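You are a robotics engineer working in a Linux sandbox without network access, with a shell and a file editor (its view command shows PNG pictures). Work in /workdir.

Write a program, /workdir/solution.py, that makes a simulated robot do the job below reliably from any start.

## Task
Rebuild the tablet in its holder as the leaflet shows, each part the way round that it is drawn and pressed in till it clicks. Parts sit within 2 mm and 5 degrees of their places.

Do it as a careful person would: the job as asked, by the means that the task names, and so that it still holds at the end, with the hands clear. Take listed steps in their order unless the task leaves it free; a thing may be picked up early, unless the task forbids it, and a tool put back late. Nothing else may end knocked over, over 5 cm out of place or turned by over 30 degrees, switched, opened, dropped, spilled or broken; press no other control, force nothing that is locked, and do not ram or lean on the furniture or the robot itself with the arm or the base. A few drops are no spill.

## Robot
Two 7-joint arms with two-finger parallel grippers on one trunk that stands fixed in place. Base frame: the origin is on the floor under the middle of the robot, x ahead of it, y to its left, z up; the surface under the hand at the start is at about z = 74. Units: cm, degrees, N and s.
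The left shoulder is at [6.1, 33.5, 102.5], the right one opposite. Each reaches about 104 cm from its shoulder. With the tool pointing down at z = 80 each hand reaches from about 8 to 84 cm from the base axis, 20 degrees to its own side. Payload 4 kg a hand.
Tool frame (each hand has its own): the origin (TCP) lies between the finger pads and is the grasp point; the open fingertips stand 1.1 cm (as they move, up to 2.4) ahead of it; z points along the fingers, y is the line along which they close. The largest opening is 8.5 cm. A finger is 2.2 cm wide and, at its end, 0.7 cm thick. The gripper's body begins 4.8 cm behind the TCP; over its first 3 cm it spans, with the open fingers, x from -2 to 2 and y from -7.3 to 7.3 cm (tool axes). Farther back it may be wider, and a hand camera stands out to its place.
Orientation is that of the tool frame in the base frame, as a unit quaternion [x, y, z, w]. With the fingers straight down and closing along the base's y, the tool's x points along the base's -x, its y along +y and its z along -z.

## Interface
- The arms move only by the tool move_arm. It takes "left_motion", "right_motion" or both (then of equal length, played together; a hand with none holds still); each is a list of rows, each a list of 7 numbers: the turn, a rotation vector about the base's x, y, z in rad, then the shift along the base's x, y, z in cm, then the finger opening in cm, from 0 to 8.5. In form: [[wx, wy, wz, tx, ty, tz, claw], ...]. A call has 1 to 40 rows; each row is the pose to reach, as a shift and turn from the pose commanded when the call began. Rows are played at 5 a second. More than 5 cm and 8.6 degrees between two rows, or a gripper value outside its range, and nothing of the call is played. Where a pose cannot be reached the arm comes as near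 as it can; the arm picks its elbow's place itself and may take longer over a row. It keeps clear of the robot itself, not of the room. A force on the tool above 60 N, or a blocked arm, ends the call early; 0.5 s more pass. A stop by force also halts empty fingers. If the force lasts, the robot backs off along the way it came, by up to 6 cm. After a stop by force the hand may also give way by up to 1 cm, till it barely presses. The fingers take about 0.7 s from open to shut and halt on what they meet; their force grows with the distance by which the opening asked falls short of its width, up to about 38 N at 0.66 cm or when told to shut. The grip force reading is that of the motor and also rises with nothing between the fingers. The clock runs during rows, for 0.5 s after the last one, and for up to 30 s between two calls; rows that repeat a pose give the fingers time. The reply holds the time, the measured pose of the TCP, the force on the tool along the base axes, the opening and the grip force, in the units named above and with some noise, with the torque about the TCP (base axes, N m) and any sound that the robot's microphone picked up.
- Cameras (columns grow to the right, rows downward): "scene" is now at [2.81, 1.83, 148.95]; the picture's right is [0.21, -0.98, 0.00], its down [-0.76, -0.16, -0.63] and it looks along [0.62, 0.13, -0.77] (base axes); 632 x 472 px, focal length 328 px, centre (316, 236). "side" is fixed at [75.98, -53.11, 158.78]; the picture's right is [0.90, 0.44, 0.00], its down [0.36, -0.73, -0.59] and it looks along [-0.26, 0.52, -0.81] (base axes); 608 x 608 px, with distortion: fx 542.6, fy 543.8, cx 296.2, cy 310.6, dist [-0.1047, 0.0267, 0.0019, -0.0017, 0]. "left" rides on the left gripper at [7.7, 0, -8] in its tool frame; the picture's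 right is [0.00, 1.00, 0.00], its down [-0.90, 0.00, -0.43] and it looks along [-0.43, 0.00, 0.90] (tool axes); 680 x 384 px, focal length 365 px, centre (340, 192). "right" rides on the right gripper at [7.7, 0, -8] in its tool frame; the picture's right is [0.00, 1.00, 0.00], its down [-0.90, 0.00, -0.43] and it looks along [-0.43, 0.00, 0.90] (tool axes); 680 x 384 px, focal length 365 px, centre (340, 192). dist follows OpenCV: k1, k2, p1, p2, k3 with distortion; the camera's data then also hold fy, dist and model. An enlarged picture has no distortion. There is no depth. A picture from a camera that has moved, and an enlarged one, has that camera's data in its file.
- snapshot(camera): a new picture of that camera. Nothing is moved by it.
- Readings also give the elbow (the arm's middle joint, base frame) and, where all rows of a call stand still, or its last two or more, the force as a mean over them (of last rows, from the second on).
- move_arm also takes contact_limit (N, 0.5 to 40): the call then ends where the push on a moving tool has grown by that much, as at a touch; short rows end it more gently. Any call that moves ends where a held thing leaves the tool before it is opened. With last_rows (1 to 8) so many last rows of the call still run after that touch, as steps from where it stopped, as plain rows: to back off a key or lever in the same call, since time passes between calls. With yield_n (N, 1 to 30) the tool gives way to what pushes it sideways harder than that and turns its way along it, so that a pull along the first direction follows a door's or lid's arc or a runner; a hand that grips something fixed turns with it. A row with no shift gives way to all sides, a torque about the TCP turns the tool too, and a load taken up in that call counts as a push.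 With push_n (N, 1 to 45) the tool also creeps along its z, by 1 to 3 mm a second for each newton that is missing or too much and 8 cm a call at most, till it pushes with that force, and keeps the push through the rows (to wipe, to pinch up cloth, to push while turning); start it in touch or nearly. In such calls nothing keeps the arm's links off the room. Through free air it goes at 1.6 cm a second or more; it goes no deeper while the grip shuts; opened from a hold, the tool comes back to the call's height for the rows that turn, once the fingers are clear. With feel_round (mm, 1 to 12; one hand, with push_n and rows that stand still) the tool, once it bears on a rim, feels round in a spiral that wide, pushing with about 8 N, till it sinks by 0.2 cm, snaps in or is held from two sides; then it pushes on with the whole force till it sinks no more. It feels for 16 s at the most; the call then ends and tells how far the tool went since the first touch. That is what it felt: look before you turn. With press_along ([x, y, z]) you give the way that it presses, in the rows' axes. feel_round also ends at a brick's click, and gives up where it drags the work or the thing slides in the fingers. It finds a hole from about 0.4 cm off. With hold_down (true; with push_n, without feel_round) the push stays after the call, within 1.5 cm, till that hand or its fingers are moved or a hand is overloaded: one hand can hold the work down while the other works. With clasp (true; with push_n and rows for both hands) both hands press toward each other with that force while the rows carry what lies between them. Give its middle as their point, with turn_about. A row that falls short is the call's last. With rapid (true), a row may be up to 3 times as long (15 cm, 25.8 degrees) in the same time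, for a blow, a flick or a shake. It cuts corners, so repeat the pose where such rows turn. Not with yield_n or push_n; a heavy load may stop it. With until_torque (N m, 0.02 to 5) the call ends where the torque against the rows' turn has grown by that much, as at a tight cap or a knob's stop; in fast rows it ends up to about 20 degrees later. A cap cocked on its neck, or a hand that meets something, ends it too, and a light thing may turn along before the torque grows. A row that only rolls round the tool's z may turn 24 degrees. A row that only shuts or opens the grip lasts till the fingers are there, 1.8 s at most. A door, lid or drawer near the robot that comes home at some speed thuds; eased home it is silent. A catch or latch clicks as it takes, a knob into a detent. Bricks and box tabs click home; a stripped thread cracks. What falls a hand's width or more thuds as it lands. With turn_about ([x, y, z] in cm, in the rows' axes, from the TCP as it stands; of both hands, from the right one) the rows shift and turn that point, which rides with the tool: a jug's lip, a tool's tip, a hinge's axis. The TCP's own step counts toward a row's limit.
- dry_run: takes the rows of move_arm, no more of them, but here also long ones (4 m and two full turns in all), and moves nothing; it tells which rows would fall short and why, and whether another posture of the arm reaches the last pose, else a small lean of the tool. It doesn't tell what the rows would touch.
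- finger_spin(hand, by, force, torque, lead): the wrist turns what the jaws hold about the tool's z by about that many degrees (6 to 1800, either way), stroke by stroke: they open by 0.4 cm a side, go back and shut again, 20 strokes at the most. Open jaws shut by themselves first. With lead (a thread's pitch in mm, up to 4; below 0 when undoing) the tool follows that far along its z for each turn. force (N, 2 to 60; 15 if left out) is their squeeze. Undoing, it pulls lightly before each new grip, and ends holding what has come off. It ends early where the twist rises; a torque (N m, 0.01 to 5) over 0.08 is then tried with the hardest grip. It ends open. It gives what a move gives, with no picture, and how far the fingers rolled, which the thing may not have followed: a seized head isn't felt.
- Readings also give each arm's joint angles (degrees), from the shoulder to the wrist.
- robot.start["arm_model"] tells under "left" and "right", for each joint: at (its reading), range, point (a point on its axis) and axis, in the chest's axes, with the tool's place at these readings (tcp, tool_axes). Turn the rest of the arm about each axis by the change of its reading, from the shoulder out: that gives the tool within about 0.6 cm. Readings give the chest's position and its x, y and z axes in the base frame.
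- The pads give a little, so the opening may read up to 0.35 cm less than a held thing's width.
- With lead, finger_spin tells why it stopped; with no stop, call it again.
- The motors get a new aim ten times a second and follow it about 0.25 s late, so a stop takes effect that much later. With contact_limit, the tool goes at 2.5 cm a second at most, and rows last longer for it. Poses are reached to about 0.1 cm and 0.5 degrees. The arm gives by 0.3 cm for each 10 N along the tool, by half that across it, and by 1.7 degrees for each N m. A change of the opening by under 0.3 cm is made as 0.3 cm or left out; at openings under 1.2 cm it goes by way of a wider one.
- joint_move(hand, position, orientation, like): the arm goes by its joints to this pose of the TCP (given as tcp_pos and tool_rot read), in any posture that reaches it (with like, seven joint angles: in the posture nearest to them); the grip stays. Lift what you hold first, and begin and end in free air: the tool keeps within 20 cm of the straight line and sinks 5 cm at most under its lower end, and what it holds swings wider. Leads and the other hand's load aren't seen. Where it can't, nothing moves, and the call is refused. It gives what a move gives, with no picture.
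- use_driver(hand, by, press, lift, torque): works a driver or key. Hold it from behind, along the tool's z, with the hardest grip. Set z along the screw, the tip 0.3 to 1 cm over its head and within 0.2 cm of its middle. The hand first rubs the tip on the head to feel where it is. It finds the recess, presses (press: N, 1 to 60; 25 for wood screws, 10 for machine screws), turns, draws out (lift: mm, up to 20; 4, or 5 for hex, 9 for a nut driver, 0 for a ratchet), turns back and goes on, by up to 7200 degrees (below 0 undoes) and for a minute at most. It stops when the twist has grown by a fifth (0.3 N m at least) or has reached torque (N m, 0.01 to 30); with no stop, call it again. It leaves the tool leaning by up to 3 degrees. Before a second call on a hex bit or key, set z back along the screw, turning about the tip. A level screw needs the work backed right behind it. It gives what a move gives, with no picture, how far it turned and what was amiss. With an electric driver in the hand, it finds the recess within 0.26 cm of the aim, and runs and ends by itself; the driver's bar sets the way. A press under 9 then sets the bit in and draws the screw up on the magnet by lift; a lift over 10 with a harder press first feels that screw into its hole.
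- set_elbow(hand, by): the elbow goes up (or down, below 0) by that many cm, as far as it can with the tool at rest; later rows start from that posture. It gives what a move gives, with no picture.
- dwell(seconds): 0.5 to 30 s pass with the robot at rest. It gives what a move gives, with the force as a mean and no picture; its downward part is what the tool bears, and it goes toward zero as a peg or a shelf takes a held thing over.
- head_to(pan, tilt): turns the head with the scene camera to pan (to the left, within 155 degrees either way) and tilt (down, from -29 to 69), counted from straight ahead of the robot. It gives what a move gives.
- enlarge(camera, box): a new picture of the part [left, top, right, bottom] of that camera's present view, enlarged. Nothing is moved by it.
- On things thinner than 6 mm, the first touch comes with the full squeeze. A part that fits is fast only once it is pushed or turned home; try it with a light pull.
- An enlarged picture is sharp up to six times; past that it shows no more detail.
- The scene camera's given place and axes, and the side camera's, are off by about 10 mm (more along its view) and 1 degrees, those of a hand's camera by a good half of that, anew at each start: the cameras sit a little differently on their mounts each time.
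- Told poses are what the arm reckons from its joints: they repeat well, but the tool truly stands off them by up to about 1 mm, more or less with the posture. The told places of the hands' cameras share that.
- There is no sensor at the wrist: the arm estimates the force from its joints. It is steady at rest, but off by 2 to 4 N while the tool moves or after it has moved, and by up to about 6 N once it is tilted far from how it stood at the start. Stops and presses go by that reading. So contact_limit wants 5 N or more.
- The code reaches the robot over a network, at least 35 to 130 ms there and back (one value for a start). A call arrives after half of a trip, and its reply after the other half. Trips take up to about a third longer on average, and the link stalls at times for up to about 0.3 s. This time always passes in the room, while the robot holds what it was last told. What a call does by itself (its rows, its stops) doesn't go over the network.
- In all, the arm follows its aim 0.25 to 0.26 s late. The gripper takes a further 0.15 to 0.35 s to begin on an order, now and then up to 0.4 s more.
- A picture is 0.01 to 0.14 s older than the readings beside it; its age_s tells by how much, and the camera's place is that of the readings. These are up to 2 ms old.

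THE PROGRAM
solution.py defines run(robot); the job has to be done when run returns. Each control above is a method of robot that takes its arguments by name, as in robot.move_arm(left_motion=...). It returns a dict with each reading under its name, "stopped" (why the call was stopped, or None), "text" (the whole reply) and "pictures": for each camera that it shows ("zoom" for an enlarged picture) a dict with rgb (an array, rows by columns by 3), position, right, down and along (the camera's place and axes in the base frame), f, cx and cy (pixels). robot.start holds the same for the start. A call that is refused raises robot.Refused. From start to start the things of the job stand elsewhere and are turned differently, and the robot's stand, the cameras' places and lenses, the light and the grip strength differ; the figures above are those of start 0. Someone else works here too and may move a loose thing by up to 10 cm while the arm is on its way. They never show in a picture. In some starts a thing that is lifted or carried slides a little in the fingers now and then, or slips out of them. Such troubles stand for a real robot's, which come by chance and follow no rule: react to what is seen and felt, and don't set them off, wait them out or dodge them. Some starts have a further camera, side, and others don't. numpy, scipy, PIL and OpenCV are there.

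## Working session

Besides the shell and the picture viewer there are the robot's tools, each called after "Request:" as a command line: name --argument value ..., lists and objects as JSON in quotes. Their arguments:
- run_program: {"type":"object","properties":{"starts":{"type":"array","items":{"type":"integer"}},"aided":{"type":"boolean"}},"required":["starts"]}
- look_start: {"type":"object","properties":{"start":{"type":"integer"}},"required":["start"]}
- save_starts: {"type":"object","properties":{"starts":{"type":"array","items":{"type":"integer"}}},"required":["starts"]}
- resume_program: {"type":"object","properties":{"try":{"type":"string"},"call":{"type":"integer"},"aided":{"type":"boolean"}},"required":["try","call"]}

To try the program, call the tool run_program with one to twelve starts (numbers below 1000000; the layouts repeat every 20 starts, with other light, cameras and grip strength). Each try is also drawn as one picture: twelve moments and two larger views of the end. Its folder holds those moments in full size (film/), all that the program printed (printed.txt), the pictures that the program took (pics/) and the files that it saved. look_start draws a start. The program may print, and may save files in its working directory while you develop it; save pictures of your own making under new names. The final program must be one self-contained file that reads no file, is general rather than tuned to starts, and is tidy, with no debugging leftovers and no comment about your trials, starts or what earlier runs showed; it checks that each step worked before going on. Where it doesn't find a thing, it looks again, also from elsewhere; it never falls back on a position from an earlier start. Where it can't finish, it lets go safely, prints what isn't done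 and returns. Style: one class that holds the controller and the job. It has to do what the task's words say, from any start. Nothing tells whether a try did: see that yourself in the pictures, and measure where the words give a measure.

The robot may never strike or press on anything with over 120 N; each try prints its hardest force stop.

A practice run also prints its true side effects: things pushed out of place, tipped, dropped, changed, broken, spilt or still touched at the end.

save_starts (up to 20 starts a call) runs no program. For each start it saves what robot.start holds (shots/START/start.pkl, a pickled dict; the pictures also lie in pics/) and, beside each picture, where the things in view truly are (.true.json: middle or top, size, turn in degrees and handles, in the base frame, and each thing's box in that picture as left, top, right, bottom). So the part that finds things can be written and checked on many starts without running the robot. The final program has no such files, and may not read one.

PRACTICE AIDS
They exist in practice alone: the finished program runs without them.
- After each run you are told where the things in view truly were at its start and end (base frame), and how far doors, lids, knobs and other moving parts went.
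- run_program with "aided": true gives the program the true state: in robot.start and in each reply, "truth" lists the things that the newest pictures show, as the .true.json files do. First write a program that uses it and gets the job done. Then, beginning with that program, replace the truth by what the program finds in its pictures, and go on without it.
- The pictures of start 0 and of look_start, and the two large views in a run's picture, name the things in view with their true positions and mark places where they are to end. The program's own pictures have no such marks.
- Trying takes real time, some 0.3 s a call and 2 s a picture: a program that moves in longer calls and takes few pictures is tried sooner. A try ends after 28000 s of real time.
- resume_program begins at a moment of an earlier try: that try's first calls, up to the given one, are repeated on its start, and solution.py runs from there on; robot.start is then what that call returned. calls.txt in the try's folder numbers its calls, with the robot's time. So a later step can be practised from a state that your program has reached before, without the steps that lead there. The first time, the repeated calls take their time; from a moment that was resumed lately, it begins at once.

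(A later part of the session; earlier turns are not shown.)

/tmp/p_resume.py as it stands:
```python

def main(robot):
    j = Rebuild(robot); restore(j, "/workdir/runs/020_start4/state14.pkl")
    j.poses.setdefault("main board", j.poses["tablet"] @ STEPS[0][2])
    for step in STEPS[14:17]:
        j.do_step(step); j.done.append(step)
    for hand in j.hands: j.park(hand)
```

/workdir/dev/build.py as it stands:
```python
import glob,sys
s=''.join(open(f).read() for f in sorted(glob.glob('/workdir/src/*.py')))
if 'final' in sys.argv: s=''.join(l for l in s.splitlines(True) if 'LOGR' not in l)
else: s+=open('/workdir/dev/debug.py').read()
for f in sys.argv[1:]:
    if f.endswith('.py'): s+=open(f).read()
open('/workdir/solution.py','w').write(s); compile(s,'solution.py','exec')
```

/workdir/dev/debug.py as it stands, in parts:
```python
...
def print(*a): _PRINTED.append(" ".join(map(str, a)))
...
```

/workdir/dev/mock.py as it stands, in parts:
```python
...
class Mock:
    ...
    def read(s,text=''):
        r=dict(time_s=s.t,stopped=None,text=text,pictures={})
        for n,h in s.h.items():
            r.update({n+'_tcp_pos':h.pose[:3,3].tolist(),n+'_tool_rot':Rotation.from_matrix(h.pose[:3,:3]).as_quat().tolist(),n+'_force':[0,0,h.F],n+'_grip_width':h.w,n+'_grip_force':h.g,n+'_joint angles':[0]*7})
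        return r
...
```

```bash
cd /workdir && cat src/a_models.py && cat src/b_zparts.py && ls runs | tail -15
```

```text
"""Rebuilds a tablet in its holder with two arms that are guided by their hand cameras.

Lengths are in cm, angles in degrees and poses are 4x4 matrices. A thing's own frame has
u to the right and v up as the leaflet draws it, and its origin under its middle.
"""
import itertools
from contextlib import suppress
from types import SimpleNamespace as Record

import cv2
import numpy as np
from scipy.optimize import least_squares
from scipy.spatial.transform import Rotation


# ---------------------------------------------------------------- poses

def shift(x=0.0, y=0.0, z=0.0):
    pose = np.eye(4)
    pose[:3, 3] = x, y, z
    return pose


def turn(x=0.0, y=0.0, z=0.0):
    pose = np.eye(4)
    pose[:3, :3] = Rotation.from_rotvec([x, y, z], degrees=True).as_matrix()
    return pose


def from_vector(vector):
    return shift(*vector[:3]) @ turn(*vector[3:])


def to_vector(pose):
    return np.r_[pose[:3, 3], Rotation.from_matrix(pose[:3, :3]).as_rotvec(degrees=True)]


def carry_points(pose, points):
    return np.asarray(points, float) @ pose[:3, :3].T + pose[:3, 3]


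def yaw_of(pose):
    return np.degrees(np.arctan2(pose[1, 0], pose[0, 0]))


def tilt_of(pose):
    return np.degrees(np.arccos(np.clip(pose[2, 2], -1, 1)))


def levelled(pose, height=None):
    return shift(*pose[:2, 3], pose[2, 3] if height is None else height) @ turn(z=yaw_of(pose))


inverse, norm = np.linalg.inv, np.linalg.norm


# ---------------------------------------------------------------- what the things look like

SILVER, GREY, DARK, BLACK = (195, 197, 200), (130, 131, 136), (65, 65, 68), (25, 25, 28)
GOLD, ORANGE, RED, CREAM = (215, 175, 75), (205, 125, 45), (195, 55, 50), (225, 220, 205)
BLUE, NAVY, GREEN, TEAL = (55, 88, 170), (40, 48, 85), (50, 122, 75), (65, 135, 115)


def box(u, v, width, depth, top, colour, corner=0.0, foot=None):
    """A rounded rectangle at the height `top`; with `foot` it has sides that reach down to there."""
    return Record(middle=np.array([u, v]), half=np.array([width, depth]) / 2, top=top,
                  colour=colour, corner=corner, foot=foot)


def disc(u, v, radius, top, colour, foot=None):
    return box(u, v, 2 * radius, 2 * radius, top, colour, radius, foot)


def shield_shapes(width):
    holes = [disc(u * (width / 2 - 0.4), v, 0.06, 0.4, DARK) for u in (-1, 1) for v in (-0.6, 0.6)]
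    return [box(0, 0, width, 2.0, 0.4, SILVER, 0.08, 0)] + holes


def camera_shapes(width, body, top, colour):
    return [box(0, 0, width, width, body, colour, 0.1, 0), disc(0, 0, 0.42 * width, top, DARK),
            disc(0, 0, 0.26 * width, top, NAVY), disc(0, 0, 0.105 * width, top, BLACK)]


# ---------------------------------------------------------------- the tablet and its parts

def part(name, shapes, span=360, across="uv", low=-0.05, clear=0.3, presses=((0, 0),), spread=0.0,
         foot=0.0, likeness=0.72):
    """A kind of part, and how it is handled.

    span: the turn after which it looks the same; across: the axes along which the jaws may close;
    low: the fingertips' height over its foot when they hold it; clear: their height over its base when
    they let go; presses: where to press it in; spread: the opening for drawing it along by its top;
    likeness: the least match of its edges that counts as finding it.
    """
    return Record(name=name, shapes=shapes, edges=edges_of(shapes), span=span, across=across, low=low,
                  clear=clear, presses=presses, spread=spread, foot=foot, likeness=likeness,
                  half=shapes[0].half, height=max(shape.top for shape in shapes))


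def covers(thing, pose, place, margin):
    """Whether a place is within a margin of a thing's footprint."""
    return outside(thing.shapes[0], carry_points(inverse(pose), place)[:2]) < margin


def lies_of(thing):
    """The ways in which a part can lie, each as a kind of its own: face up, face down, and on an edge."""
    body, (width, depth), height = thing.shapes[0], 2 * thing.half, thing.height
    back = box(0, 0, width, depth, height, body.colour, body.corner, height - body.top)
    edges = [box(0, 0, length, body.top, tall, body.colour, 0, 0) for length, tall in {(width, depth), (depth, width)}
             if body.top > 0.15 * tall and length < 8]
    return [thing, part(thing.name, [back], min(thing.span, 180), "vu" if depth < width else "uv"),
            *[part(thing.name, [edge], 180, "u") for edge in edges]]


def candidates(view, thing, place, radius):
    """Guesses at a part round a place, lying any way up or leaning on something, as (lie, score, pose)."""
    lies, slopes = lies_of(thing), [turn(*45 * turn(z=angle)[:3, 0]) for angle in range(0, 360, 45)]
    if thing is COVER:
        lies, slopes = [thing], []
    level = [(lie, *entry) for lie in lies for entry in search([view], lie.shapes, place, radius, lie.span)[:2]]
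    leaning = [(thing, *search([view], thing.shapes, place, 1.4 * radius, thing.span, slope)[0]) for slope in slopes]
    return [entry for entry in level + sorted(leaning, key=lambda entry: -entry[1])[:2] if entry[1] > 0.3]


def block_round(thing, pose):
    """The upright block that a tilted part fills, with some room below it, and that block's pose."""
    corners = carry_points(inverse(levelled(pose)) @ pose, corners_of(thing, 0))
    low, high = corners.min(0) - (0, 0, 0.3), corners.max(0)
    width, depth, height = high - low
    block = part(thing.name, [box(0, 0, width, depth, (height + thing.height + 0.3) / 2, GREY)])
    return block, levelled(pose) @ shift(*(low + high)[:2] / 2, low[2])


BOARD = part("main board", [
    box(0, 0, 11.2, 2.6, 0.12, GREEN, 0.1), box(4.3, 0, 0.8, 1.6, 0.35, CREAM),
    box(-2.6, 0, 3.03, 1.63, 0.4, GOLD), box(-2.6, 0, 2.7, 1.3, 0.41, DARK),
    box(1.4, 0, 1.83, 1.63, 0.4, GOLD), box(1.4, 0, 1.5, 1.3, 0.41, DARK)],
    across="v", low=-0.3, clear=0.42, presses=((-0.4, 0), (-2.6, 0), (1.4, 0)), spread=3.3)
WIDE_SHIELD = part("wide shield", shield_shapes(3.4), 180, clear=0.36)
SMALL_SHIELD = part("small shield", shield_shapes(2.2), 180, "v", clear=0.36)
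LARGE_CAMERA = part("large camera", camera_shapes(1.4, 0.48, 0.6, SILVER), 90, "u", 0.02)
SMALL_CAMERA = part("small camera", camera_shapes(1.0, 0.4, 0.5, GOLD), 90, "u")
MOTOR = part("vibration motor", [disc(0, 0, 0.6, 0.4, SILVER, 0), disc(0, 0, 0.42, 0.4, RED)], 1)
READER = part("card reader", [
    box(0, 0, 2.23, 1.43, 0.28, CREAM, 0.1, 0), box(0, 0, 2.02, 1.22, 0.38, SILVER),
    *[box(u, v, 0.5, 0.14, 0.4, DARK) for u in (-0.5, 0.5) for v in (-0.26, 0.26)]], 180, "v", -0.17)
ANTENNA = part("antenna", [
    box(0, 0, 2.4, 0.9, 0.4, ORANGE, 0.1, 0), *[box(0.3 * k, 0, 0.13, 0.66, 0.4, GOLD) for k in range(-3, 4)]],
    180, "v")
CHARGER = part("charging board", [
    box(0, 0, 2.4, 2.0, 0.12, BLUE, 0.1), box(-0.6, 0, 0.7, 1.9, 0.46, DARK),
    box(0.73, 0, 0.84, 0.84, 0.42, SILVER, 0.1)], across="v", low=-0.25)
SOCKET = part("headphone socket", [
    box(0, 0, 1.6, 1.2, 0.55, BLUE, 0.1, 0), box(0.52, 0, 0.48, 1.08, 0.55, SILVER),
    *[box(u, 0, 0.16, 0.28, 0.55, GOLD) for u in (-0.6, -0.3, 0)]], low=0.08, clear=0.44)
SPEAKER = part("loudspeaker", [
    box(0, 0, 2.2, 3.0, 0.6, DARK, 0.25, 0), box(0, 0, 1.8, 2.6, 0.6, GREY, 0.25)], 180, "u", 0.12, 0.44)
BATTERY = part("battery", [
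    box(0, 0, 5.42, 7.42, 0.46, DARK, 0.1, 0.04), box(0, 3.22, 5.26, 0.82, 0.5, GOLD),
    box(0, -2.52, 3.0, 1.22, 0.5, SILVER)],
    across="u", low=0.0, clear=0.54, presses=((0, 0), (0, 2), (0, -2)), spread=3.3)
PLATE = part("white plate", [
    box(0, 0, 9.0, 2.6, 0.4, CREAM, 0.3, 0), *[box(0.4 * k, 0, 0.12, 1.8, 0.4, GREY) for k in range(-3, 4)]],
    180, "v", clear=0.25, presses=((0, 0), (-3, 0), (3, 0)), spread=6.0)
WINDOW = part("camera window", [
    box(0, 0, 2.0, 2.0, 0.4, SILVER, 0.4, 0), disc(0, 0, 0.7, 0.4, BLACK)], 90, clear=0.25)
COVER = part("back cover", [  # its origin lies on its upper face
    box(0, 0, 20.36, 12.56, -0.05, TEAL, 0.9), disc(-8, 4.4, 0.6, 0, DARK), box(0, -2.2, 8.8, 2.4, 0, (55, 105, 92))],
    presses=((0, 0.6), (-5, 1), (5, 1)), spread=8.5, foot=-0.65, likeness=0.55)
for ribbed in (ANTENNA, PLATE):  # evenly spaced ribs would also match one rib further on
    ribbed.edges = edges_of([*ribbed.shapes[:2], ribbed.shapes[-1]])
THICKNESS, NEAR_EDGE, FAR_EDGE = 0.65, np.array([0, -6.1, -0.65]), np.array([0, 6.28, -0.5])

POCKETS = [(BOARD, -0.8, 4.2), (LARGE_CAMERA, -8, 4.4), (SMALL_CAMERA, 6, 4.5), (MOTOR, -8, -0.5),
           (READER, -8, 1.9), (ANTENNA, 8, -0.9), (CHARGER, 8.2, 1.6), (SOCKET, 8.4, 4.5),
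           (SPEAKER, -8, -3.8), (SPEAKER, 8, -3.8), (BATTERY, -3.1, -1.5), (BATTERY, 3.1, -1.5)]
FLOOR = box(0, 0, 19.8, 12.0, 0, (150, 152, 152), 0.6)
TRACES = [box(u, -0.7, 0.25, 6.0, 0, ORANGE) for u in (-6.4, 6.4)]
MARKS = [box(u, v, 0.53, 0.28, 0, GOLD) for _, u, v in POCKETS]
SCREWS = [disc(u, v, 0.15, 0.02, (230, 230, 230))
          for u, v in ((-6.6, 1), (-9.3, 0.4), (-6.6, -5.2), (0, -5.6), (6.6, -5.2), (6.4, 3), (9.4, 3.3))]
TABLET = part("tablet", [
    box(0, 0, 21.2, 13.4, 0, ORANGE), box(0, 0, 20.4, 12.6, 0.37, DARK, 0.9), FLOOR, *TRACES,
    *[box(u, v, *(2 * p.half + rim), 0, colour) for p, u, v in POCKETS for rim, colour in ((0.3, DARK), (0, GREY))],
    *MARKS])
TABLET.edges = edges_of([FLOOR, *TRACES, *MARKS, *SCREWS])[len(edges_of([FLOOR])):]
TABLET.edges = TABLET.edges[(abs(abs(TABLET.edges[:, 0]) - 6.4) > 0.1) | (abs(TABLET.edges[:, 4]) < 0.99)]

# The leaflet's steps: a part, what it goes into, and its place there.
STEPS = [(thing, TABLET, shift(u, v)) for thing, u, v in POCKETS]
STEPS[1:1] = [(WIDE_SHIELD, BOARD, shift(-2.6, 0, 0.12)), (SMALL_SHIELD, BOARD, shift(1.4, 0, 0.12))]
STEPS += [(COVER, TABLET, shift(z=0.87)), (PLATE, COVER, shift(0, -2.2)), (WINDOW, COVER, shift(-8, 4.4))]
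KINDS = list({thing.name: thing for thing, _, _ in STEPS}.values())

STAND, PEDESTAL, MAT, TABLE = 1.3, -0.45, -1.37, -1.95  # where loose parts lie, from the tablet's floor
DETENT = 0.1                                # a part lies this high in its place until it is pressed in
036_start48
037_start141
037_start144
037_start147
037_start152
038_start49
038_start50
038_start51
038_start52
038_start53
038_start54
038_start55
038_start56
038_start57
038_start58
```

```bash
cd /workdir && cat src/b_vision.py
```

```text
# ---------------------------------------------------------------- pictures

def outline(shape, spacing):
    """Points along a shape's edge and their outward normals."""
    points, normals = [], []
    inner = shape.half - shape.corner
    for quarter, sign in enumerate(np.array([(1, 1), (-1, 1), (-1, -1), (1, -1)])):
        axis = quarter % 2
        count = int(round(2 * inner[1 - axis] / spacing))
        normal = np.eye(2)[axis] * sign
        for k in range(count):
            along = inner[1 - axis] * ((2 * k + 1) / count - 1)
            points.append(normal * shape.half + np.eye(2)[1 - axis] * along)
            normals.append(normal)
        count = int(np.ceil(1.5 * shape.corner / spacing))
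        for k in range(count):
            angle = np.pi / 2 * (quarter + (k + 0.5) / count)
            normals.append(np.array([np.cos(angle), np.sin(angle)]))
            points.append(inner * sign + shape.corner * normals[-1])
    return shape.middle + np.reshape(points, (-1, 2)), np.reshape(normals, (-1, 2))


def outside(shape, points):
    """How far points lie outside a shape."""
    beyond = abs(points - shape.middle) - shape.half + shape.corner
    return norm(np.maximum(beyond, 0), axis=-1) + np.minimum(beyond.max(-1), 0) - shape.corner


def edges_of(shapes):
    """Rows of point, normal, whether the edge is a side's foot, and the step in colour across it."""
    rows = []
    for index, shape in enumerate(shapes):
        under = [other for other in shapes[:index] if outside(other, shape.middle) < 0]
        step = np.log(np.add(under[-1].colour, 25) / np.add(shape.colour, 25)) if under else np.zeros(3)
        points, normals = outline(shape, 0.04 + 0.08 * np.sqrt(shape.half.sum()))
        bevel = 0.0 if shape.foot is None else 0.022
        rows += [[*(p - bevel * n), shape.top, *n, 0, 0, *step] for p, n in zip(points, normals)]
        if bevel:
            rows += [[*p, shape.foot + bevel, *n, 0, 1, *step] for p, n in zip(points, normals)]
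    return np.array(rows)


def project(view, points):
    local = (np.asarray(points, float) - view.pose[:3, 3]) @ view.pose[:3, :3]
    return view.centre + view.f * local[..., :2] / np.maximum(local[..., 2:], 0.1)


def corners_of(thing, margin):
    return [(*(thing.half + margin) * (u, v), z) for u in (-1, 1) for v in (-1, 1) for z in (thing.foot, thing.height)]


def hide(view, pose, points):
    """Marks the part of a picture that a body covers."""
    cv2.fillConvexPoly(view.clear, cv2.convexHull(project(view, carry_points(pose, points)).astype(np.int32)), 0)


def sample(image, pixels):
    pixels = (np.clip(pixels, -9, 9999) - 0.5).astype(np.float32)
    return cv2.remap(image, pixels[..., 0], pixels[..., 1], cv2.INTER_LINEAR)


def softened(view, place, size):
    """The picture, blurred by about `size` cm as seen at a place."""
    return cv2.GaussianBlur(view.rgb, (0, 0), max(0.5, size * view.f / norm(place - view.pose[:3, 3])))


def edge_profiles(views, edges, pose, reach):
    """For each edge point in sight: the contrast along a line across it, and how the pose moves it."""
    contrasts, slopes = [np.zeros((0, 41))], [np.zeros((0, 6))]
    for view in views:
        rays = edges[:, :3] - carry_points(inverse(pose), view.pose[:3, 3])
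        facing = -np.sum(rays * edges[:, 3:6], 1) / norm(rays, axis=1)
        clear = sample(view.clear, project(view, carry_points(pose, edges[:, :3]))[None])[0] > 0.99
        keep = clear & ((edges[:, 6] == 0) | (facing > 0.2))
        if not keep.any():
            continue
        points, normals, rays = edges[keep, :3], edges[keep, 3:6], rays[keep]
        lines = points[:, None] + normals[:, None] * (np.arange(-21, 22) * reach / 20)[:, None]
        blur = max(0.02, reach / 18)
        colours = sample(softened(view, pose[:3, 3], blur), project(view, carry_points(pose, lines)))
        steps = (colours[:, 2:] - colours[:, :-2]) / (colours.mean(axis=1, keepdims=True) + 25)
        contrast = norm(steps, axis=2) * max(blur, 0.8 * norm(rays, axis=1).mean() / view.f) / (reach / 10)
        wanted = edges[keep, None, 7:]
        alike = (np.sum(steps * wanted, 2) + 1e-9) / (norm(steps, axis=2) * norm(wanted, axis=2) + 1e-9)
        contrast *= np.clip(1.3 * alike, 0.15, 1)
        seen = normals - np.outer(np.sum(normals * rays, 1) / rays[:, 2], [0, 0, 1])
        contrasts.append(contrast)
        slopes.append(np.c_[seen, np.radians(np.cross(points, seen))])
    return np.vstack(contrasts), np.vstack(slopes)


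def guesses(views, edges, pose, reach, angle):
    """The few shifts and turns of a pose, in its own plane, that put its edges on the most contrast."""
    contrast, slopes = edge_profiles(views, edges, pose, reach)
    if len(contrast) < 12:
        return []
    angle = min(angle, 0.7 * reach / max(abs(slopes[:, 5]).max(), 1e-3))
    shifts = np.linspace(-0.8, 0.8, 25) * reach
    grid = np.array(list(itertools.product(shifts, shifts, np.linspace(-angle, angle, 13))))
    index = np.rint(grid @ slopes[:, [0, 1, 5]].T * 20 / reach).astype(int) + 21
    strength = np.pad(contrast / (contrast + 0.06), ((0, 0), (1, 1)), mode="mean")
    votes, best = strength[np.arange(len(strength)), np.clip(index, 0, 42)].sum(1), []
    enough = 0.8 * votes.max()
    while len(best) < 4 and votes.max() >= enough > 0:
        u, v, yaw = grid[votes.argmax()]
        best.append(pose @ shift(u, v) @ turn(z=yaw))
        votes[np.hypot(grid[:, 0] - u, grid[:, 1] - v) < max(0.1, 0.2 * reach)] = 0
    return best


def refine(views, edges, pose, reach, expected, spread):
    """Pulls a pose onto the nearest edges. Gives it with the share of edge points that then match."""
    spread = np.maximum(spread, 1e-4)
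    for span in [reach / 3 ** k for k in range(1, 4) if reach / 3 ** k > 0.15] + [0.12, 0.1]:
        contrast, slopes = edge_profiles(views, edges, pose, span)
        if len(contrast) < 12:
            return pose, 0.0
        offsets, rows, step = np.linspace(-span, span, 41), np.arange(len(contrast)), np.zeros(6)
        peaks = contrast[:, 1:-1] * (contrast[:, 1:-1] >= contrast[:, :-2]) * (contrast[:, 1:-1] > contrast[:, 2:])
        moved = to_vector(inverse(expected) @ pose)
        for width in np.array([0.4, 0.35, 0.3, 0.3, 0.3]) * span:
            near = np.exp(-0.5 * ((offsets[1:-1] - (slopes @ step)[:, None]) / (1.2 * width)) ** 2)
            best = (peaks * near).argmax(1) + 1
            before, peak, after = (contrast[rows, best + k] for k in (-1, 0, 1))
            between = np.clip((after - before) / (4 * peak - 2 * before - 2 * after + 1e-9), -1, 1)
            found = offsets[best] + between * span / 20
            weight = peak / (peak + 0.06) / (1 + ((found - slopes @ step) / width) ** 2) / (0.5 * span) ** 2
            step = np.linalg.solve(slopes.T * weight @ slopes + np.diag(spread ** -2.0),
                                   slopes.T * weight @ found - moved / spread ** 2)
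        pose = pose @ from_vector(step)
    return pose, np.mean((abs(found - slopes @ step) < 0.04) * np.minimum(peak / 0.05, 1))


def best_of(fits):
    return max(fits, key=lambda entry: entry[1])


def fit(views, edges, pose, reach, spread):
    """The pose within `reach` that lays a thing's edges on those in the pictures, and how well (0 to 1).

    `spread` says how uncertain each of the pose's six values is.
    """
    fits = [refine(views, edges, guess, reach, pose, spread)
            for guess in guesses(views, edges, pose, reach, 3 * spread[5])]
    return best_of(fits or [(pose, 0.0)])


def at_height(view, pose, height):
    """The pose slid along its line of sight to another height."""
    ray = pose[:3, 3] - view.pose[:3, 3]
    return shift(*ray * (height - pose[2, 3]) / ray[2]) @ pose


def locate(views, thing, guess, heights):
    """The pose and match of a thing, perhaps tilted, at any of some heights, from a guess in the first picture."""
    first, edges, top = views[0], thing.edges, shift(z=thing.shapes[0].top)

    def at(pose, height):
        return at_height(first, pose @ top, height + top[2, 3]) @ inverse(top)

    def judged(pose, match):  # the pictures need not agree to a hair
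        apart = [refine([view], edges, pose, 0.5, pose, [1, 1, 0, 0, 0, 0]) for view in views]
        alone = np.mean([own_match - norm((own - pose)[:3, 3]) for own, own_match in apart])
        return pose, max(match, alone) + 0.08 * (tilt_of(pose) < 1)

    spread = [1, 1, 0, 0, 0, 4] if tilt_of(guess) < 1 else [1, 1, 0, 10, 10, 5]
    guess = best_of(fit([first], edges, at(guess, height), 0.4, spread) for height in heights[1::3])[0]
    starts = [at(guess, height) for height in heights]
    pose, match = best_of(judged(*refine(views, edges, start, 0.9, start, [1, 1, 1, 0, 0, 4])) for start in starts)
    tilted = [pose @ top @ turn(u, v) @ inverse(top) for u in (-22, 0, 22) for v in (-22, 0, 22) if match < 0.95]
    return best_of([(pose, match)] + [judged(*fit(views, edges, start, 0.5, [1, 1, 1, 12, 12, 5])) for start in tilted])


def markings(views, thing, pose):
    """How well the markings on a part's face match at a pose (0 to 1)."""
    return refine(views, thing.edges[len(edges_of(thing.shapes[:1])):], pose, 0.1, pose, np.zeros(6))[1]


def stands_out(view, thing, pose):
    """Whether a face of a thing's plain colour lies at a pose and differs from what is on all four sides of it."""
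    def colour(middle, half):
        points = carry_points(pose @ shift(*middle, thing.height), floor_grid(half, 20))
        return np.log(sample(view.rgb, project(view, points)).mean((0, 1)) + 25)

    inside = colour((0, 0), 0.6 * thing.half)
    steps = [abs(colour(way * (thing.half + 0.12), 0.6 * thing.half * abs(way[::-1])) - inside).max()
             for way in np.array([(1, 0), (0, 1), (-1, 0), (0, -1)])]
    return min(steps) > 0.2 and np.ptp(inside - np.log(np.add(thing.shapes[0].colour, 25))) < 0.55


def clutter(view, pose, half):
    """The share of a level rectangle in which a picture shows edges, as of mats, stands and rims."""
    light = np.log(softened(view, pose[:3, 3], 0.08) + 25)
    edges = np.float32(cv2.morphologyEx(light, cv2.MORPH_GRADIENT, np.ones((3, 3))).max(2) > 0.1) * view.clear
    return sample(edges, project(view, carry_points(pose, floor_grid(half, 6)))).mean()


def features(image):
    """Edge directions regardless of sign, and colour regardless of brightness."""
    light = np.log(cv2.GaussianBlur(image, (0, 0), 0.6) + 25)
    gx, gy = (cv2.Sobel(light, cv2.CV_32F, *order, scale=1 / 8) for order in ((1, 0), (0, 1)))
    square = np.sum(gx * gx + gy * gy, 2)
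    direction = np.dstack([np.sum(gx * gx - gy * gy, 2), np.sum(2 * gx * gy, 2)]) / (square + 0.01)[..., None]
    colour = np.dstack([light[..., 0] - light[..., 1], light[..., 2] - light[..., :2].mean(2)])
    return cv2.GaussianBlur(direction, (0, 0), 0.8), colour


def comes_along(before, after, thing, pose):
    """Whether what lies round a part has risen with the hand from one picture to the next."""
    ground, rise = carry_points(pose, floor_grid(thing.half + 3.5, 8)), after.tool @ inverse(before.tool)
    hide(before, pose, corners_of(thing, 0.25))
    hide(after, rise @ pose, corners_of(thing, 0.25))
    edges, clear = [], True
    for view, points in (before, ground), (after, ground), (after, carry_points(rise, ground)):
        pixels = project(view, points)
        edges.append(features(sample(softened(view, pose[:3, 3], 0.06), pixels))[0])
        clear &= cv2.erode(sample(view.clear, pixels), np.ones((5, 5))) > 0.99
    unlike_stayed, unlike_rose = (np.sum((edges[0] - later)[clear] ** 2) for later in edges[1:])
    LOGRISE(unlike_stayed, unlike_rose)
    return unlike_stayed > 1.1 * unlike_rose + 3


def floor_grid(half, scale):
    u, v = (np.arange(-round(h * scale), round(h * scale) + 1) / scale for h in half)
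    return np.dstack([*np.meshgrid(u, v), np.zeros((len(v), len(u)))])


def drawing(shapes, scale):
    """A thing's picture from above, and the mask of its footprint."""
    grid = floor_grid(shapes[0].half + 4 / scale, scale)[..., :2]
    image, covers = np.full((*grid.shape[:2], 3), GREY, np.float32), []
    for shape in shapes:
        covers.append(outside(shape, grid) * scale)
        image += (np.clip(0.5 - covers[-1], 0, 1)[..., None] * (shape.colour - image)).astype(np.float32)
    return image, (covers[0] < 2).astype(np.float32), (covers[0] < -1).astype(np.float32)


def search(views, shapes, middle, radius, span=360, slope=np.eye(4)):
    """The likeliest poses of a thing on a plane within `radius` of `middle`, as (score, pose), best first."""
    size, top = norm(shapes[0].half), shapes[0].top
    scale = min(14.0, 26 / size ** 0.7)
    image, footprint, body = drawing(shapes, scale)
    direction, colour = features(image)
    direction, colour = direction * footprint[..., None], colour * body[..., None]
    grid = floor_grid([radius + size] * 2, scale) + [0, 0, top]
    images = [softened(view, middle, 0.35 / scale) for view in views]

    def match(picture, pattern):
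        return cv2.matchTemplate(picture, np.ascontiguousarray(pattern), cv2.TM_CCORR)

    found = []
    for yaw in np.arange(0, min(span, 90), 10 if size < 2.5 else 5):
        frame = shift(*middle) @ slope @ turn(z=yaw)
        above, clear = np.zeros(grid.shape, np.float32), np.zeros(grid.shape[:2], np.float32)
        for view, rgb in zip(views, images):
            pixels = project(view, carry_points(frame, grid))
            fresh = (sample(view.clear, pixels) > 0.99) & (clear == 0)
            above[fresh], clear[fresh] = sample(rgb, pixels)[fresh], 1
        seen_direction, seen_colour = features(above)
        seen_direction *= cv2.erode(clear, np.ones((7, 7)))[..., None]
        for quarter in range(max(1, span // 90)):
            lines, tint, wide, inner = (np.rot90(a, -quarter) for a in (direction, colour, footprint, body))
            energy = match(np.sum(seen_direction ** 2, 2), wide) + 0.1 * np.sum(lines ** 2)
            score = match(seen_direction, lines * (-1) ** quarter) / np.sqrt(energy * np.sum(lines ** 2))
            unlike = match(np.sum(seen_colour ** 2, 2), inner) - 2 * match(seen_colour, tint) + np.sum(tint ** 2)
            score -= 0.8 * np.sqrt(np.maximum(unlike, 0) / inner.sum()) / (1 + norm(tint) / np.sqrt(inner.sum()))
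            for _ in range(4):
                _, value, _, spot = cv2.minMaxLoc(score)
                place = (np.array(spot) - (np.array(score.shape[::-1]) - 1) / 2) / scale
                found.append((value, frame @ shift(*place) @ turn(z=90 * quarter)))
                cv2.circle(score, spot, int(shapes[0].half.min() * scale) + 1, -9, -1)
    best = []
    for value, pose in sorted(found, key=lambda entry: -entry[0]):
        if all(norm(pose[:3, 3] - other[:3, 3]) > shapes[0].half.min() for _, other in best):
            best.append((value, pose))
    return best[:6]


def changes(before, after, height):
    """The patches, on a level at that height, in which two pictures from about one place differ.

    Also marks them in the later picture.
    """
    rows, columns = after.clear.shape
    pixels = np.dstack(np.meshgrid(np.arange(2 * columns), np.arange(2 * rows))) / 2 + 0.25
    rays = np.dstack([(pixels - after.centre) / after.f, np.ones(pixels.shape[:2])]) @ after.pose[:3, :3].T
    places = after.pose[:3, 3] + rays * (height - after.pose[2, 3]) / np.minimum(rays[..., 2:], -0.2)
    old, new = (np.log(sample(cv2.GaussianBlur(view.rgb, (0, 0), 1.2), project(view, places)) + 25)
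                for view in (before, after))
    clear = sample(before.clear, project(before, places)) * sample(after.clear, pixels) > 0.99
    white = np.log(240 + 25)
    fair = clear & (np.maximum(old, new).max(2) < white)
    for channel in range(3):
        was, now = (np.float64(image[fair, channel][::7]) for image in (old, new))
        exposure = np.polyfit(was, now, 2, w=1 / (0.04 + abs(now - was - np.median(now - was))))
        ceiling = min(white, np.polyval(exposure, white))
        old[..., channel] = np.minimum(np.polyval(exposure, old[..., channel]), ceiling)
        new[..., channel] = np.minimum(new[..., channel], ceiling)
    cell = (after.pose[2, 3] - height) / after.f / 2
    flicker = 0.25 * cv2.morphologyEx(old, cv2.MORPH_GRADIENT, np.ones((9, 9))).max(2)  # of thin lines and edges
    excess = abs(new - old).max(2) - flicker
    changed = cv2.morphologyEx(np.uint8(clear & (excess > 0.06)), cv2.MORPH_OPEN, np.ones((5, 5)))
    after.changed = np.float32(cv2.dilate(changed, np.ones((3, 3))))[::2, ::2]
    count, labels = cv2.connectedComponents(cv2.dilate(changed, np.ones((13, 13))))
    patches = [places[(labels == label) & (changed > 0)] for label in range(1, count)]
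    return [Record(area=len(points) * cell ** 2, place=(points.min(0) + points.max(0)) / 2,
                   radius=np.ptp(points, axis=0).max() / 2) for points in patches]
```

```bash
cd /workdir && ls runs/038_start49 runs/038_start49/pics | head -20; ls runs/038_start49/pics | wc -l; cat runs/038_start49/printed.txt | head -8; wc -l runs/038_start49/calls.txt; head -5 runs/038_start49/calls.txt; cat dev/debug.py; cat dev/resume.sh
```

```text
runs/038_start49:
calls.txt
film
film.png
pics
printed.txt
solution.py

runs/038_start49/pics:
000_left.json
000_left.png
000_right.json
000_right.png
000_scene.json
000_scene.png
000_side.json
000_side.png
002_left.json
002_left.png
003_right.json
670
loudspeaker: it does not sit right in its place
loudspeaker: it does not click in
loudspeaker: it does not click in
loudspeaker: it does not click in
loudspeaker: it does not click in
loudspeaker: it does not click in
loudspeaker: it does not click in
loudspeaker: it does not click in
1861 runs/038_start49/calls.txt
1 1.1 s dwell
2 1.1 s snapshot
3 1.2 s snapshot
4 4.4 s joint_move
5 17.9 s joint_move


# ======== development hooks ========
import builtins, time as _time, pickle as _pickle
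np.set_printoptions(precision=2, suppress=True, linewidth=220)
_LOG = open("log.txt", "w"); _VIEWS = []; _J = [None]
def log(*a):
    builtins.print("%6.1f" % _J[0].reply["time_s"], *a, file=_LOG); _LOG.flush()
def _v(p): return to_vector(p).round(2)
def _wrap(name, after):
    orig = getattr(Rebuild, name)
    def f(self, *a, **k):
        try: r = orig(self, *a, **k)
        except Setback as e:
            if name in ("play", "fit_part", "prepare"): log("  !!", name, e)
            if name == "play": _play(self, None, *a, **k)
            raise
        try: after(self, r, *a, **k)
        except Exception as e: log('  hook', name, repr(e))
        return r
    setattr(Rebuild, name, f)
_init = Rebuild.__init__
def _i(self, robot): _init(self, robot); _J[0] = self
Rebuild.__init__ = _i
_fit = fit
def fit(views, edges, pose, reach, spread):
    r = _fit(views, edges, pose, reach, spread)
    if edges is COVER.edges: log('   coverfit', _v(r[0]), '%.2f' % r[1])
    for v in views[-1:]:
        if getattr(v, "best", (0, 0, -1))[2] < r[1] or len(views) > 1: v.best = (edges, r[0], r[1], pose)
    return r
def _look(self, v, hand, thing=None, pose=None, margin=0):
    import inspect
    v.tag = "%d %s %s %s" % (len(_VIEWS), inspect.stack()[2].function, hand.name[0], thing.name if thing else ""); v.t = self.reply["time_s"]
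    _VIEWS.append(v); v.truth = list(_TRUTH)
    if thing is not None and thing.name == "back cover": log("   truth", [(t["centre"], t["yaw"], t["tilt"]) for t in _TRUTH if t["name"] == "back cover"])
    if VERBOSE > 1: log("      mount", _v(inverse(v.tool) @ v.told))
    for o in _VIEWS[-40:-39]: _VIEWS[-40] = Record(**{**vars(o), 'rgb': o.rgb.astype(np.uint8), 'clear': o.clear.astype(np.uint8)})
_wrap("look", _look)
def _play(self, r, hand, rows, **k):
    t = self.reply["text"]; extra = [l for l in t.split("\n") if l and not l.startswith(("left", "right", "time", "chest", "head", "stops so far", "stopped in"))]
    if "short" in t: extra += [l for l in t.split("\n") if "short" in l]
    if extra: log("   text:", [e[:200] for e in extra])
    if VERBOSE:
        import inspect
        fn = [s.function for s in inspect.stack()[2:6] if s.function not in ("f", "move", "travel")][:1]
        log("     ", fn, hand.name[0], "err", self.tool(hand)[:3, 3] - hand.aim[:3, 3], "F", self.force(hand), "w", self.width(hand), self.reply[hand.name + "_grip_force"], "q", np.round(self.reply[hand.name + "_joint angles"]).astype(int))
VERBOSE = 1; STOP_AT_FAILURE = False
_wrap("play", _play)
_wrap("find_tablet", lambda s, r: log("tablet", _v(s.poses["tablet"])))
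_wrap("calibrate", lambda s, r, h: log("eye", h.name, _v(h.eye), "tablet", _v(s.poses["tablet"])))
_se = Rebuild.solve_eye
def _solve(hand, sightings, tablet, floor=None):
    r = _se(hand, sightings, tablet, floor)
    if len(sightings) >= 5 or floor: log("  solve", _v(hand.eye), _v(r), floor)
    if floor:
        for t, s in sightings: log("      res", _v(inverse(r) @ t @ hand.eye @ s))
    return r
Rebuild.solve_eye = staticmethod(_solve)
_wrap("survey", lambda s, r, p, things: log("survey", p, {t.name: [(_v(q)[[0, 1, 2, 5]]).tolist() for q in s.loose[t.name]] for t in things}))
_wrap("plan", lambda s, r, t, p, g, *a: log("PLAN", t.name, r and (r.hand.name, "cost %.1f" % r.cost, "w", r.width, "post", s.posture(r.hand, g @ r.grip)[0][3:])))
_wrap("measure", lambda s, r, h, t, p, o, level=1: log("  measured", _v(r), "z-floor %.2f" % (r[2, 3] - h.floor), "match %.2f" % _VIEWS[-1].best[2]))
_wrap("pick", lambda s, r, t, p, plan: log("  held", _v(plan.grip @ plan.hand.held), "match %.2f" % _VIEWS[-1].best[2], "w", s.width(plan.hand)))
_lah = Rebuild.look_at_held
def _lah2(s, h, t):
    old = h.held
    try: return _lah(s, h, t)
    finally: log("  slid", _v(inverse(old) @ h.held), "match %.2f" % getattr(_VIEWS[-1], "best", (0, 0, -1))[2], "w", s.width(h))
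Rebuild.look_at_held = _lah2
_rf = Rebuild.refresh
def _rf2(s, h, b, *a):
    old = s.poses[b.name]; r = _rf(s, h, b, *a)
    if b is BOARD: return r
    log("  refresh", h.name[0], b.name, _v(inverse(old) @ r)[[0, 1, 2, 5]], "holder", _v(inverse(s.holder) @ r)[[0, 1, 5]] if b is TABLET else "", "match %.2f" % _VIEWS[-1].best[2]); return r
Rebuild.refresh = _rf2
_wrap("misfit", lambda s, r, *a: log("  CHECK", _v(inverse(r.place) @ r.pose)[[0, 1, 2, 5]], "match %.2f" % _VIEWS[-1].best[2], "" if r.face_up else "NOT FACE UP"))
_wrap("draw", lambda s, r, h, p, way, c, d: log("  DRAW", (way @ p - p)[:2, 3], d))
_wrap("prepare", lambda s, r: None)
_wrap("press", lambda s, r, *a: log("  PRESS clicks", s.clicks, "of", len(s.done) + 1))
_wrap("free_spot", lambda s, r, *a: log("  RELAY", _v(inverse(s.poses["tablet"]) @ r)))
_wrap("fit_part", lambda s, r, *a: None)
for _n in ("pinch_cover", "carry_cover", "lay_cover"): _wrap(_n, lambda s, r, *a, _n=_n: log("  done", _n, [(h.name, _v(h.held)) for h in s.hands if h.held is not None]))
def _truth(name): return [(t["centre"], t["yaw"], t["tilt"]) for t in _TRUTH if name.split()[-1] in t["name"] and name.split()[0] in t["name"]]
def _kind(t, lie): return "UP" if lie is t else "EDGE" if lie.height > t.height else "DOWN"
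def LOGREC(t, lie, score, match, new, ok, pose): log("     lie", _kind(t, lie), "%.2f %.2f new %.2f" % (score, match, new), int(ok), _v(pose).round(1))
def LOGRISE(stayed, rose): log("  rise: err stayed %.0f rose %.0f" % (stayed, rose), "ALONG" * int(stayed > 1.1 * rose + 3))
_ch = changes
def changes(*a):
    r = _ch(*a); log("  changes", [(round(float(p.area), 1), p.place[:2].round(1).tolist()) for p in sorted(r, key=lambda e: -e.area)[:5]]); return r
_wrap("recognise", lambda s, r, t, p, radius, o: log("  RECOGNISE", p, r and (_kind(t, r[0]), _v(r[1])), "truth", _truth(t.name)))
_wrap("drag", lambda s, r, p, h, c: log("  DRAG", p[:3, 3], c))
_wrap("turn_over", lambda s, r, *a: log("  TIPPED"))
_wrap("clear_away", lambda s, r, *a: log("  CLEARED"))
_wrap("grips_by_room", lambda s, r, lie, p: log("  GRIPS", s.work.tries, [a + "%+.1f" % q[:2, 3].sum() for a, q in r], "half"))
_ds = Rebuild.do_step
def _state(s): return dict(poses=s.poses, loose=s.loose, done=len(s.done), clicks=s.clicks, holder=s.holder, hands=[dict(floor=h.floor, eye=h.eye, aim=h.aim, claw=h.claw, parked=h.parked) for h in s.hands])
def _ds2(s, step):
    log("STEP", len(s.done), step[0].name, "call", _CALLS[0]); _pickle.dump(_state(s), open("state%02d.pkl" % len(s.done), "wb"))
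    if not _ds(s, step):
        log("GAVE UP", step[0].name); print("GAVE UP", step[0].name)
        if step[0] in (BOARD, COVER) or STOP_AT_FAILURE: return False
        s.clicks = len(s.done) + 1; s.poses[step[0].name] = s.poses[step[1].name] @ step[2]
    return True
Rebuild.do_step = _ds2
def restore(s, path):
    st = _pickle.load(open(path, "rb")); s.poses, s.loose, s.clicks = st["poses"], st["loose"], st["clicks"]; s.done = STEPS[:st["done"]]
    s.holder = st.get("holder", s.poses["tablet"]); [s.loose.setdefault(t[0].name, []) for t in STEPS]
    for h in s.hands: h.floor = s.holder[2, 3]
    for h, d in zip(s.hands, st["hands"]): vars(h).update(d)
def print(*a): _PRINTED.append(" ".join(map(str, a)))
_PRINTED = []
_CALLS = [0]
class _Counted:
    def __init__(self, r): self._r = r; self.start = r.start; self.Refused = r.Refused
    def __getattr__(self, n):
        f = getattr(self._r, n)
        def g(**k):
            _CALLS[0] += 1; r = f(**k)
            if "truth" in r and r.get("pictures"): _TRUTH[:] = r["truth"]["things"] if isinstance(r["truth"], dict) else r["truth"]
            return r
        return g
_TRUTH = []
def main(robot): Rebuild(robot).run()
def run(robot):
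    t0 = _time.time()
    try: main(_Counted(robot))
    except Exception as e:
        import traceback; log('!! CRASH', traceback.format_exc()); print('CRASH', repr(e))
    finally:
        builtins.print(len(_PRINTED), "lines;", [l for l in _PRINTED if "GAVE" in l or "CRASH" in l], _PRINTED[-1:])
        log("real", _time.time() - t0, "cpu", _time.process_time(), "views", len(_VIEWS))
        out = []
        for v in _VIEWS:
            d = dict(vars(v)); d.pop("changed", None); d["rgb"] = cv2.imencode(".jpg", v.rgb.astype(np.uint8), [1, 97, cv2.IMWRITE_JPEG_SAMPLING_FACTOR, cv2.IMWRITE_JPEG_SAMPLING_FACTOR_444])[1]; d["clear"] = cv2.imencode(".png", v.clear.astype(np.uint8))[1]
            out.append(d)
        _pickle.dump(out, open("views.pkl", "wb"))
#!/bin/bash
# usage: resume.sh RUNNO STEP [LASTSTEP]  -> builds solution.py that restores the state and prints the call number
n=${1%%:*}; st=${1#*:}; d=$(ls -d /workdir/runs/$(printf %03d $n)_*start$st)
cat > /tmp/p_resume.py <<EOF

def main(robot):
    j = Rebuild(robot); restore(j, "$d/state$(printf %02d $2).pkl")
    j.poses.setdefault("main board", j.poses["tablet"] @ STEPS[0][2])
    for step in STEPS[$2:${3:-17}]:
        j.do_step(step); j.done.append(step)
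    for hand in j.hands: j.park(hand)
EOF
python3 /workdir/dev/build.py /tmp/p_resume.py; grep "STEP $2 " $d/log.txt; basename $d
```

```bash
cd /workdir && cat runs/038_start49/printed.txt | sort | uniq -c; cat runs/038_start55/printed.txt | sort | uniq -c; python3 - <<'E'
import re
for s in (49,55):
    L=open(f'/workdir/runs/038_start{s}/calls.txt').read().splitlines()
    jm=[l.split()[0]+'@'+l.split()[1] for l in L if 'joint_move' in l]
    print(s,len(L),jm[:60])
E
ls runs/038_start55/pics | tail -12; cat runs/038_start55/pics/$(ls runs/038_start55/pics | grep json | tail -1)
```

```text
      1 Not fitted: loudspeaker, loudspeaker, battery, battery, back cover, white plate, camera window
     23 loudspeaker: it does not click in
      1 loudspeaker: it does not sit right in its place
      1 Not fitted: back cover, white plate, camera window
     24 back cover: it does not sit right in its place
49 1861 ['4@4.4', '5@17.9', '22@51.8', '50@107.2', '57@122.0', '96@170.5', '121@205.9', '159@253.8', '184@288.6', '218@332.2', '243@365.5', '278@409.9', '303@445.2', '338@489.0', '341@500.6', '376@540.9', '401@577.3', '436@618.2', '461@654.1', '495@693.8', '532@737.5', '535@748.0', '572@791.6', '597@825.6', '634@869.6', '637@880.6', '687@962.5', '690@973.6', '740@1054.8', '743@1065.7', '793@1146.5', '796@1157.5', '846@1238.5', '849@1249.7', '899@1334.9', '902@1345.9', '952@1430.7', '955@1441.9', '1005@1524.2', '1008@1535.2', '1058@1618.6', '1061@1629.7', '1111@1712.3', '1114@1723.4', '1164@1806.3', '1167@1817.3', '1217@1901.1', '1220@1912.1', '1270@1993.8', '1273@2005.0', '1323@2088.0', '1326@2099.0', '1376@2185.4', '1379@2196.4', '1437@2303.4', '1440@2314.4', '1490@2397.8', '1493@2408.8', '1543@2492.6', '1546@2503.6']
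55 769 ['4@5.8', '5@18.9', '22@53.6', '50@107.1', '64@129.1', '105@182.4', '143@226.9', '179@268.1', '215@310.8', '252@354.9', '287@396.8', '327@450.0', '371@502.6', '408@545.6', '449@595.2', '488@644.7', '525@685.6', '571@744.7', '619@807.8', '623@818.5', '643@870.5', '769@1025.3']
799_zoom.json
799_zoom.png
803_zoom.json
803_zoom.png
807_zoom.json
807_zoom.png
811_zoom.json
811_zoom.png
815_zoom.json
815_zoom.png
819_zoom.json
819_zoom.png
{"position": [72.62, -2.94, 92.46], "right": [0.0135, -0.9999, 0.0004], "down": [-0.903, -0.0121, 0.4295], "along": [-0.4294, -0.0061, -0.9031], "f": 378.0, "cx": 349.3, "cy": 198.9, "age_s": 0.056}
```

```bash
cd /workdir && sed -n 597,640p runs/038_start49/calls.txt | tr '\n' ';'; echo; ls runs/038_start49/pics | grep png | awk -F_ '$1>=610 && $1<=700' | tr '\n' ' '; echo;  sed -n 640,690p runs/038_start55/calls.txt | tr '\n' ';'; ls runs/038_start55/pics | grep png | awk -F_ '$1>=660 && $1<=740' | tr '\n' ' '
```

```text
597 825.6 s joint_move;598 829.2 s move_arm;599 830.7 s move_arm;600 830.8 s enlarge;601 832.4 s move_arm;602 832.5 s enlarge;603 833.3 s move_arm;604 836.3 s move_arm;605 838.0 s move_arm;606 838.1 s snapshot;607 839.4 s move_arm;608 839.5 s snapshot;609 839.6 s enlarge;610 841.0 s move_arm;611 843.4 s move_arm;612 843.4 s enlarge;613 843.5 s enlarge;614 844.8 s move_arm;615 846.3 s move_arm;616 847.7 s move_arm;617 849.0 s move_arm;618 850.5 s move_arm;619 850.6 s enlarge;620 850.7 s enlarge;621 851.8 s move_arm;622 853.3 s move_arm;623 854.7 s move_arm;624 855.9 s move_arm;625 857.0 s move_arm;626 858.2 s move_arm;627 859.5 s move_arm;628 860.7 s move_arm;629 860.7 s enlarge;630 860.9 s enlarge;631 862.7 s move_arm;632 864.0 s move_arm;633 867.6 s move_arm;634 869.6 s joint_move;635 873.0 s move_arm;636 873.0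 s snapshot;637 880.6 s joint_move;638 883.9 s move_arm;639 884.0 s enlarge;640 885.2 s move_arm;
618_zoom.png 619_zoom.png 624_right.png 626_right.png 629_zoom.png 631_zoom.png 635_right.png 637_right.png 638_zoom.png 641_zoom.png 650_zoom.png 652_zoom.png 657_left.png 659_left.png 660_zoom.png 663_zoom.png 664_zoom.png 670_zoom.png 671_zoom.png 680_zoom.png 681_zoom.png 687_right.png 691_zoom.png 693_zoom.png 695_zoom.png 696_zoom.png 
640 860.0 s move_arm;641 861.8 s move_arm;642 863.2 s move_arm;643 870.5 s joint_move;644 874.8 s move_arm;645 874.9 s enlarge;646 876.0 s move_arm;647 879.5 s move_arm;648 881.3 s move_arm;649 883.0 s move_arm;650 884.0 s move_arm;651 884.1 s enlarge;652 885.7 s move_arm;653 887.3 s move_arm;654 888.7 s move_arm;655 889.9 s move_arm;656 891.0 s move_arm;657 892.2 s move_arm;658 893.4 s move_arm;659 895.4 s move_arm;660 896.9 s move_arm;661 898.5 s move_arm;662 899.6 s move_arm;663 901.2 s move_arm;664 902.6 s move_arm;665 903.8 s move_arm;666 904.9 s move_arm;667 906.1 s move_arm;668 907.3 s move_arm;669 908.5 s move_arm;670 910.0 s move_arm;671 911.4 s move_arm;672 912.6 s move_arm;673 912.6 s enlarge;674 914.1 s move_arm;675 915.5 s move_arm;676 916.7 s move_arm;677 916.7 s enlarge;678 918.2 s move_arm;679 919.5 s move_arm;680 920.7 s move_arm;681 921.0 s enlarge;682 922.4 s move_arm;683 924.0 s move_arm;684 925.1 s move_arm;685 925.2 s enlarge;686 926.7 s move_arm;687 928.0 s move_arm;688 929.2 s move_arm;689 929.3 s enlarge;690 930.8 s move_arm;666_zoom.png 667_zoom.png 671_right.png 672_zoom.png 675_right.png 677_zoom.png 679_zoom.png 688_left.png 689_zoom.png 696_zoom.png 703_zoom.png 725_zoom.png 729_zoom.png 733_zoom.png 738_zoom.png 
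```

```bash
cd /workdir && python3 - <<'E'
import cv2, numpy as np
def m(d, names, out):
    ims=[cv2.imread(f'runs/{d}/pics/{n}_zoom.png') for n in names]
    ims=[cv2.putText(i.copy(),str(n),(5,20),0,0.7,(0,0,255),2) for i,n in zip(ims,names)]
    cv2.imwrite(out,np.vstack([np.hstack(ims[i:i+2]) for i in range(0,len(ims),2)]))
m('038_start49',[670,671,680,681],'dev/a.png')
m('038_start55',[696,703,725,729],'dev/b.png')
E
```

```text
(no output)
```

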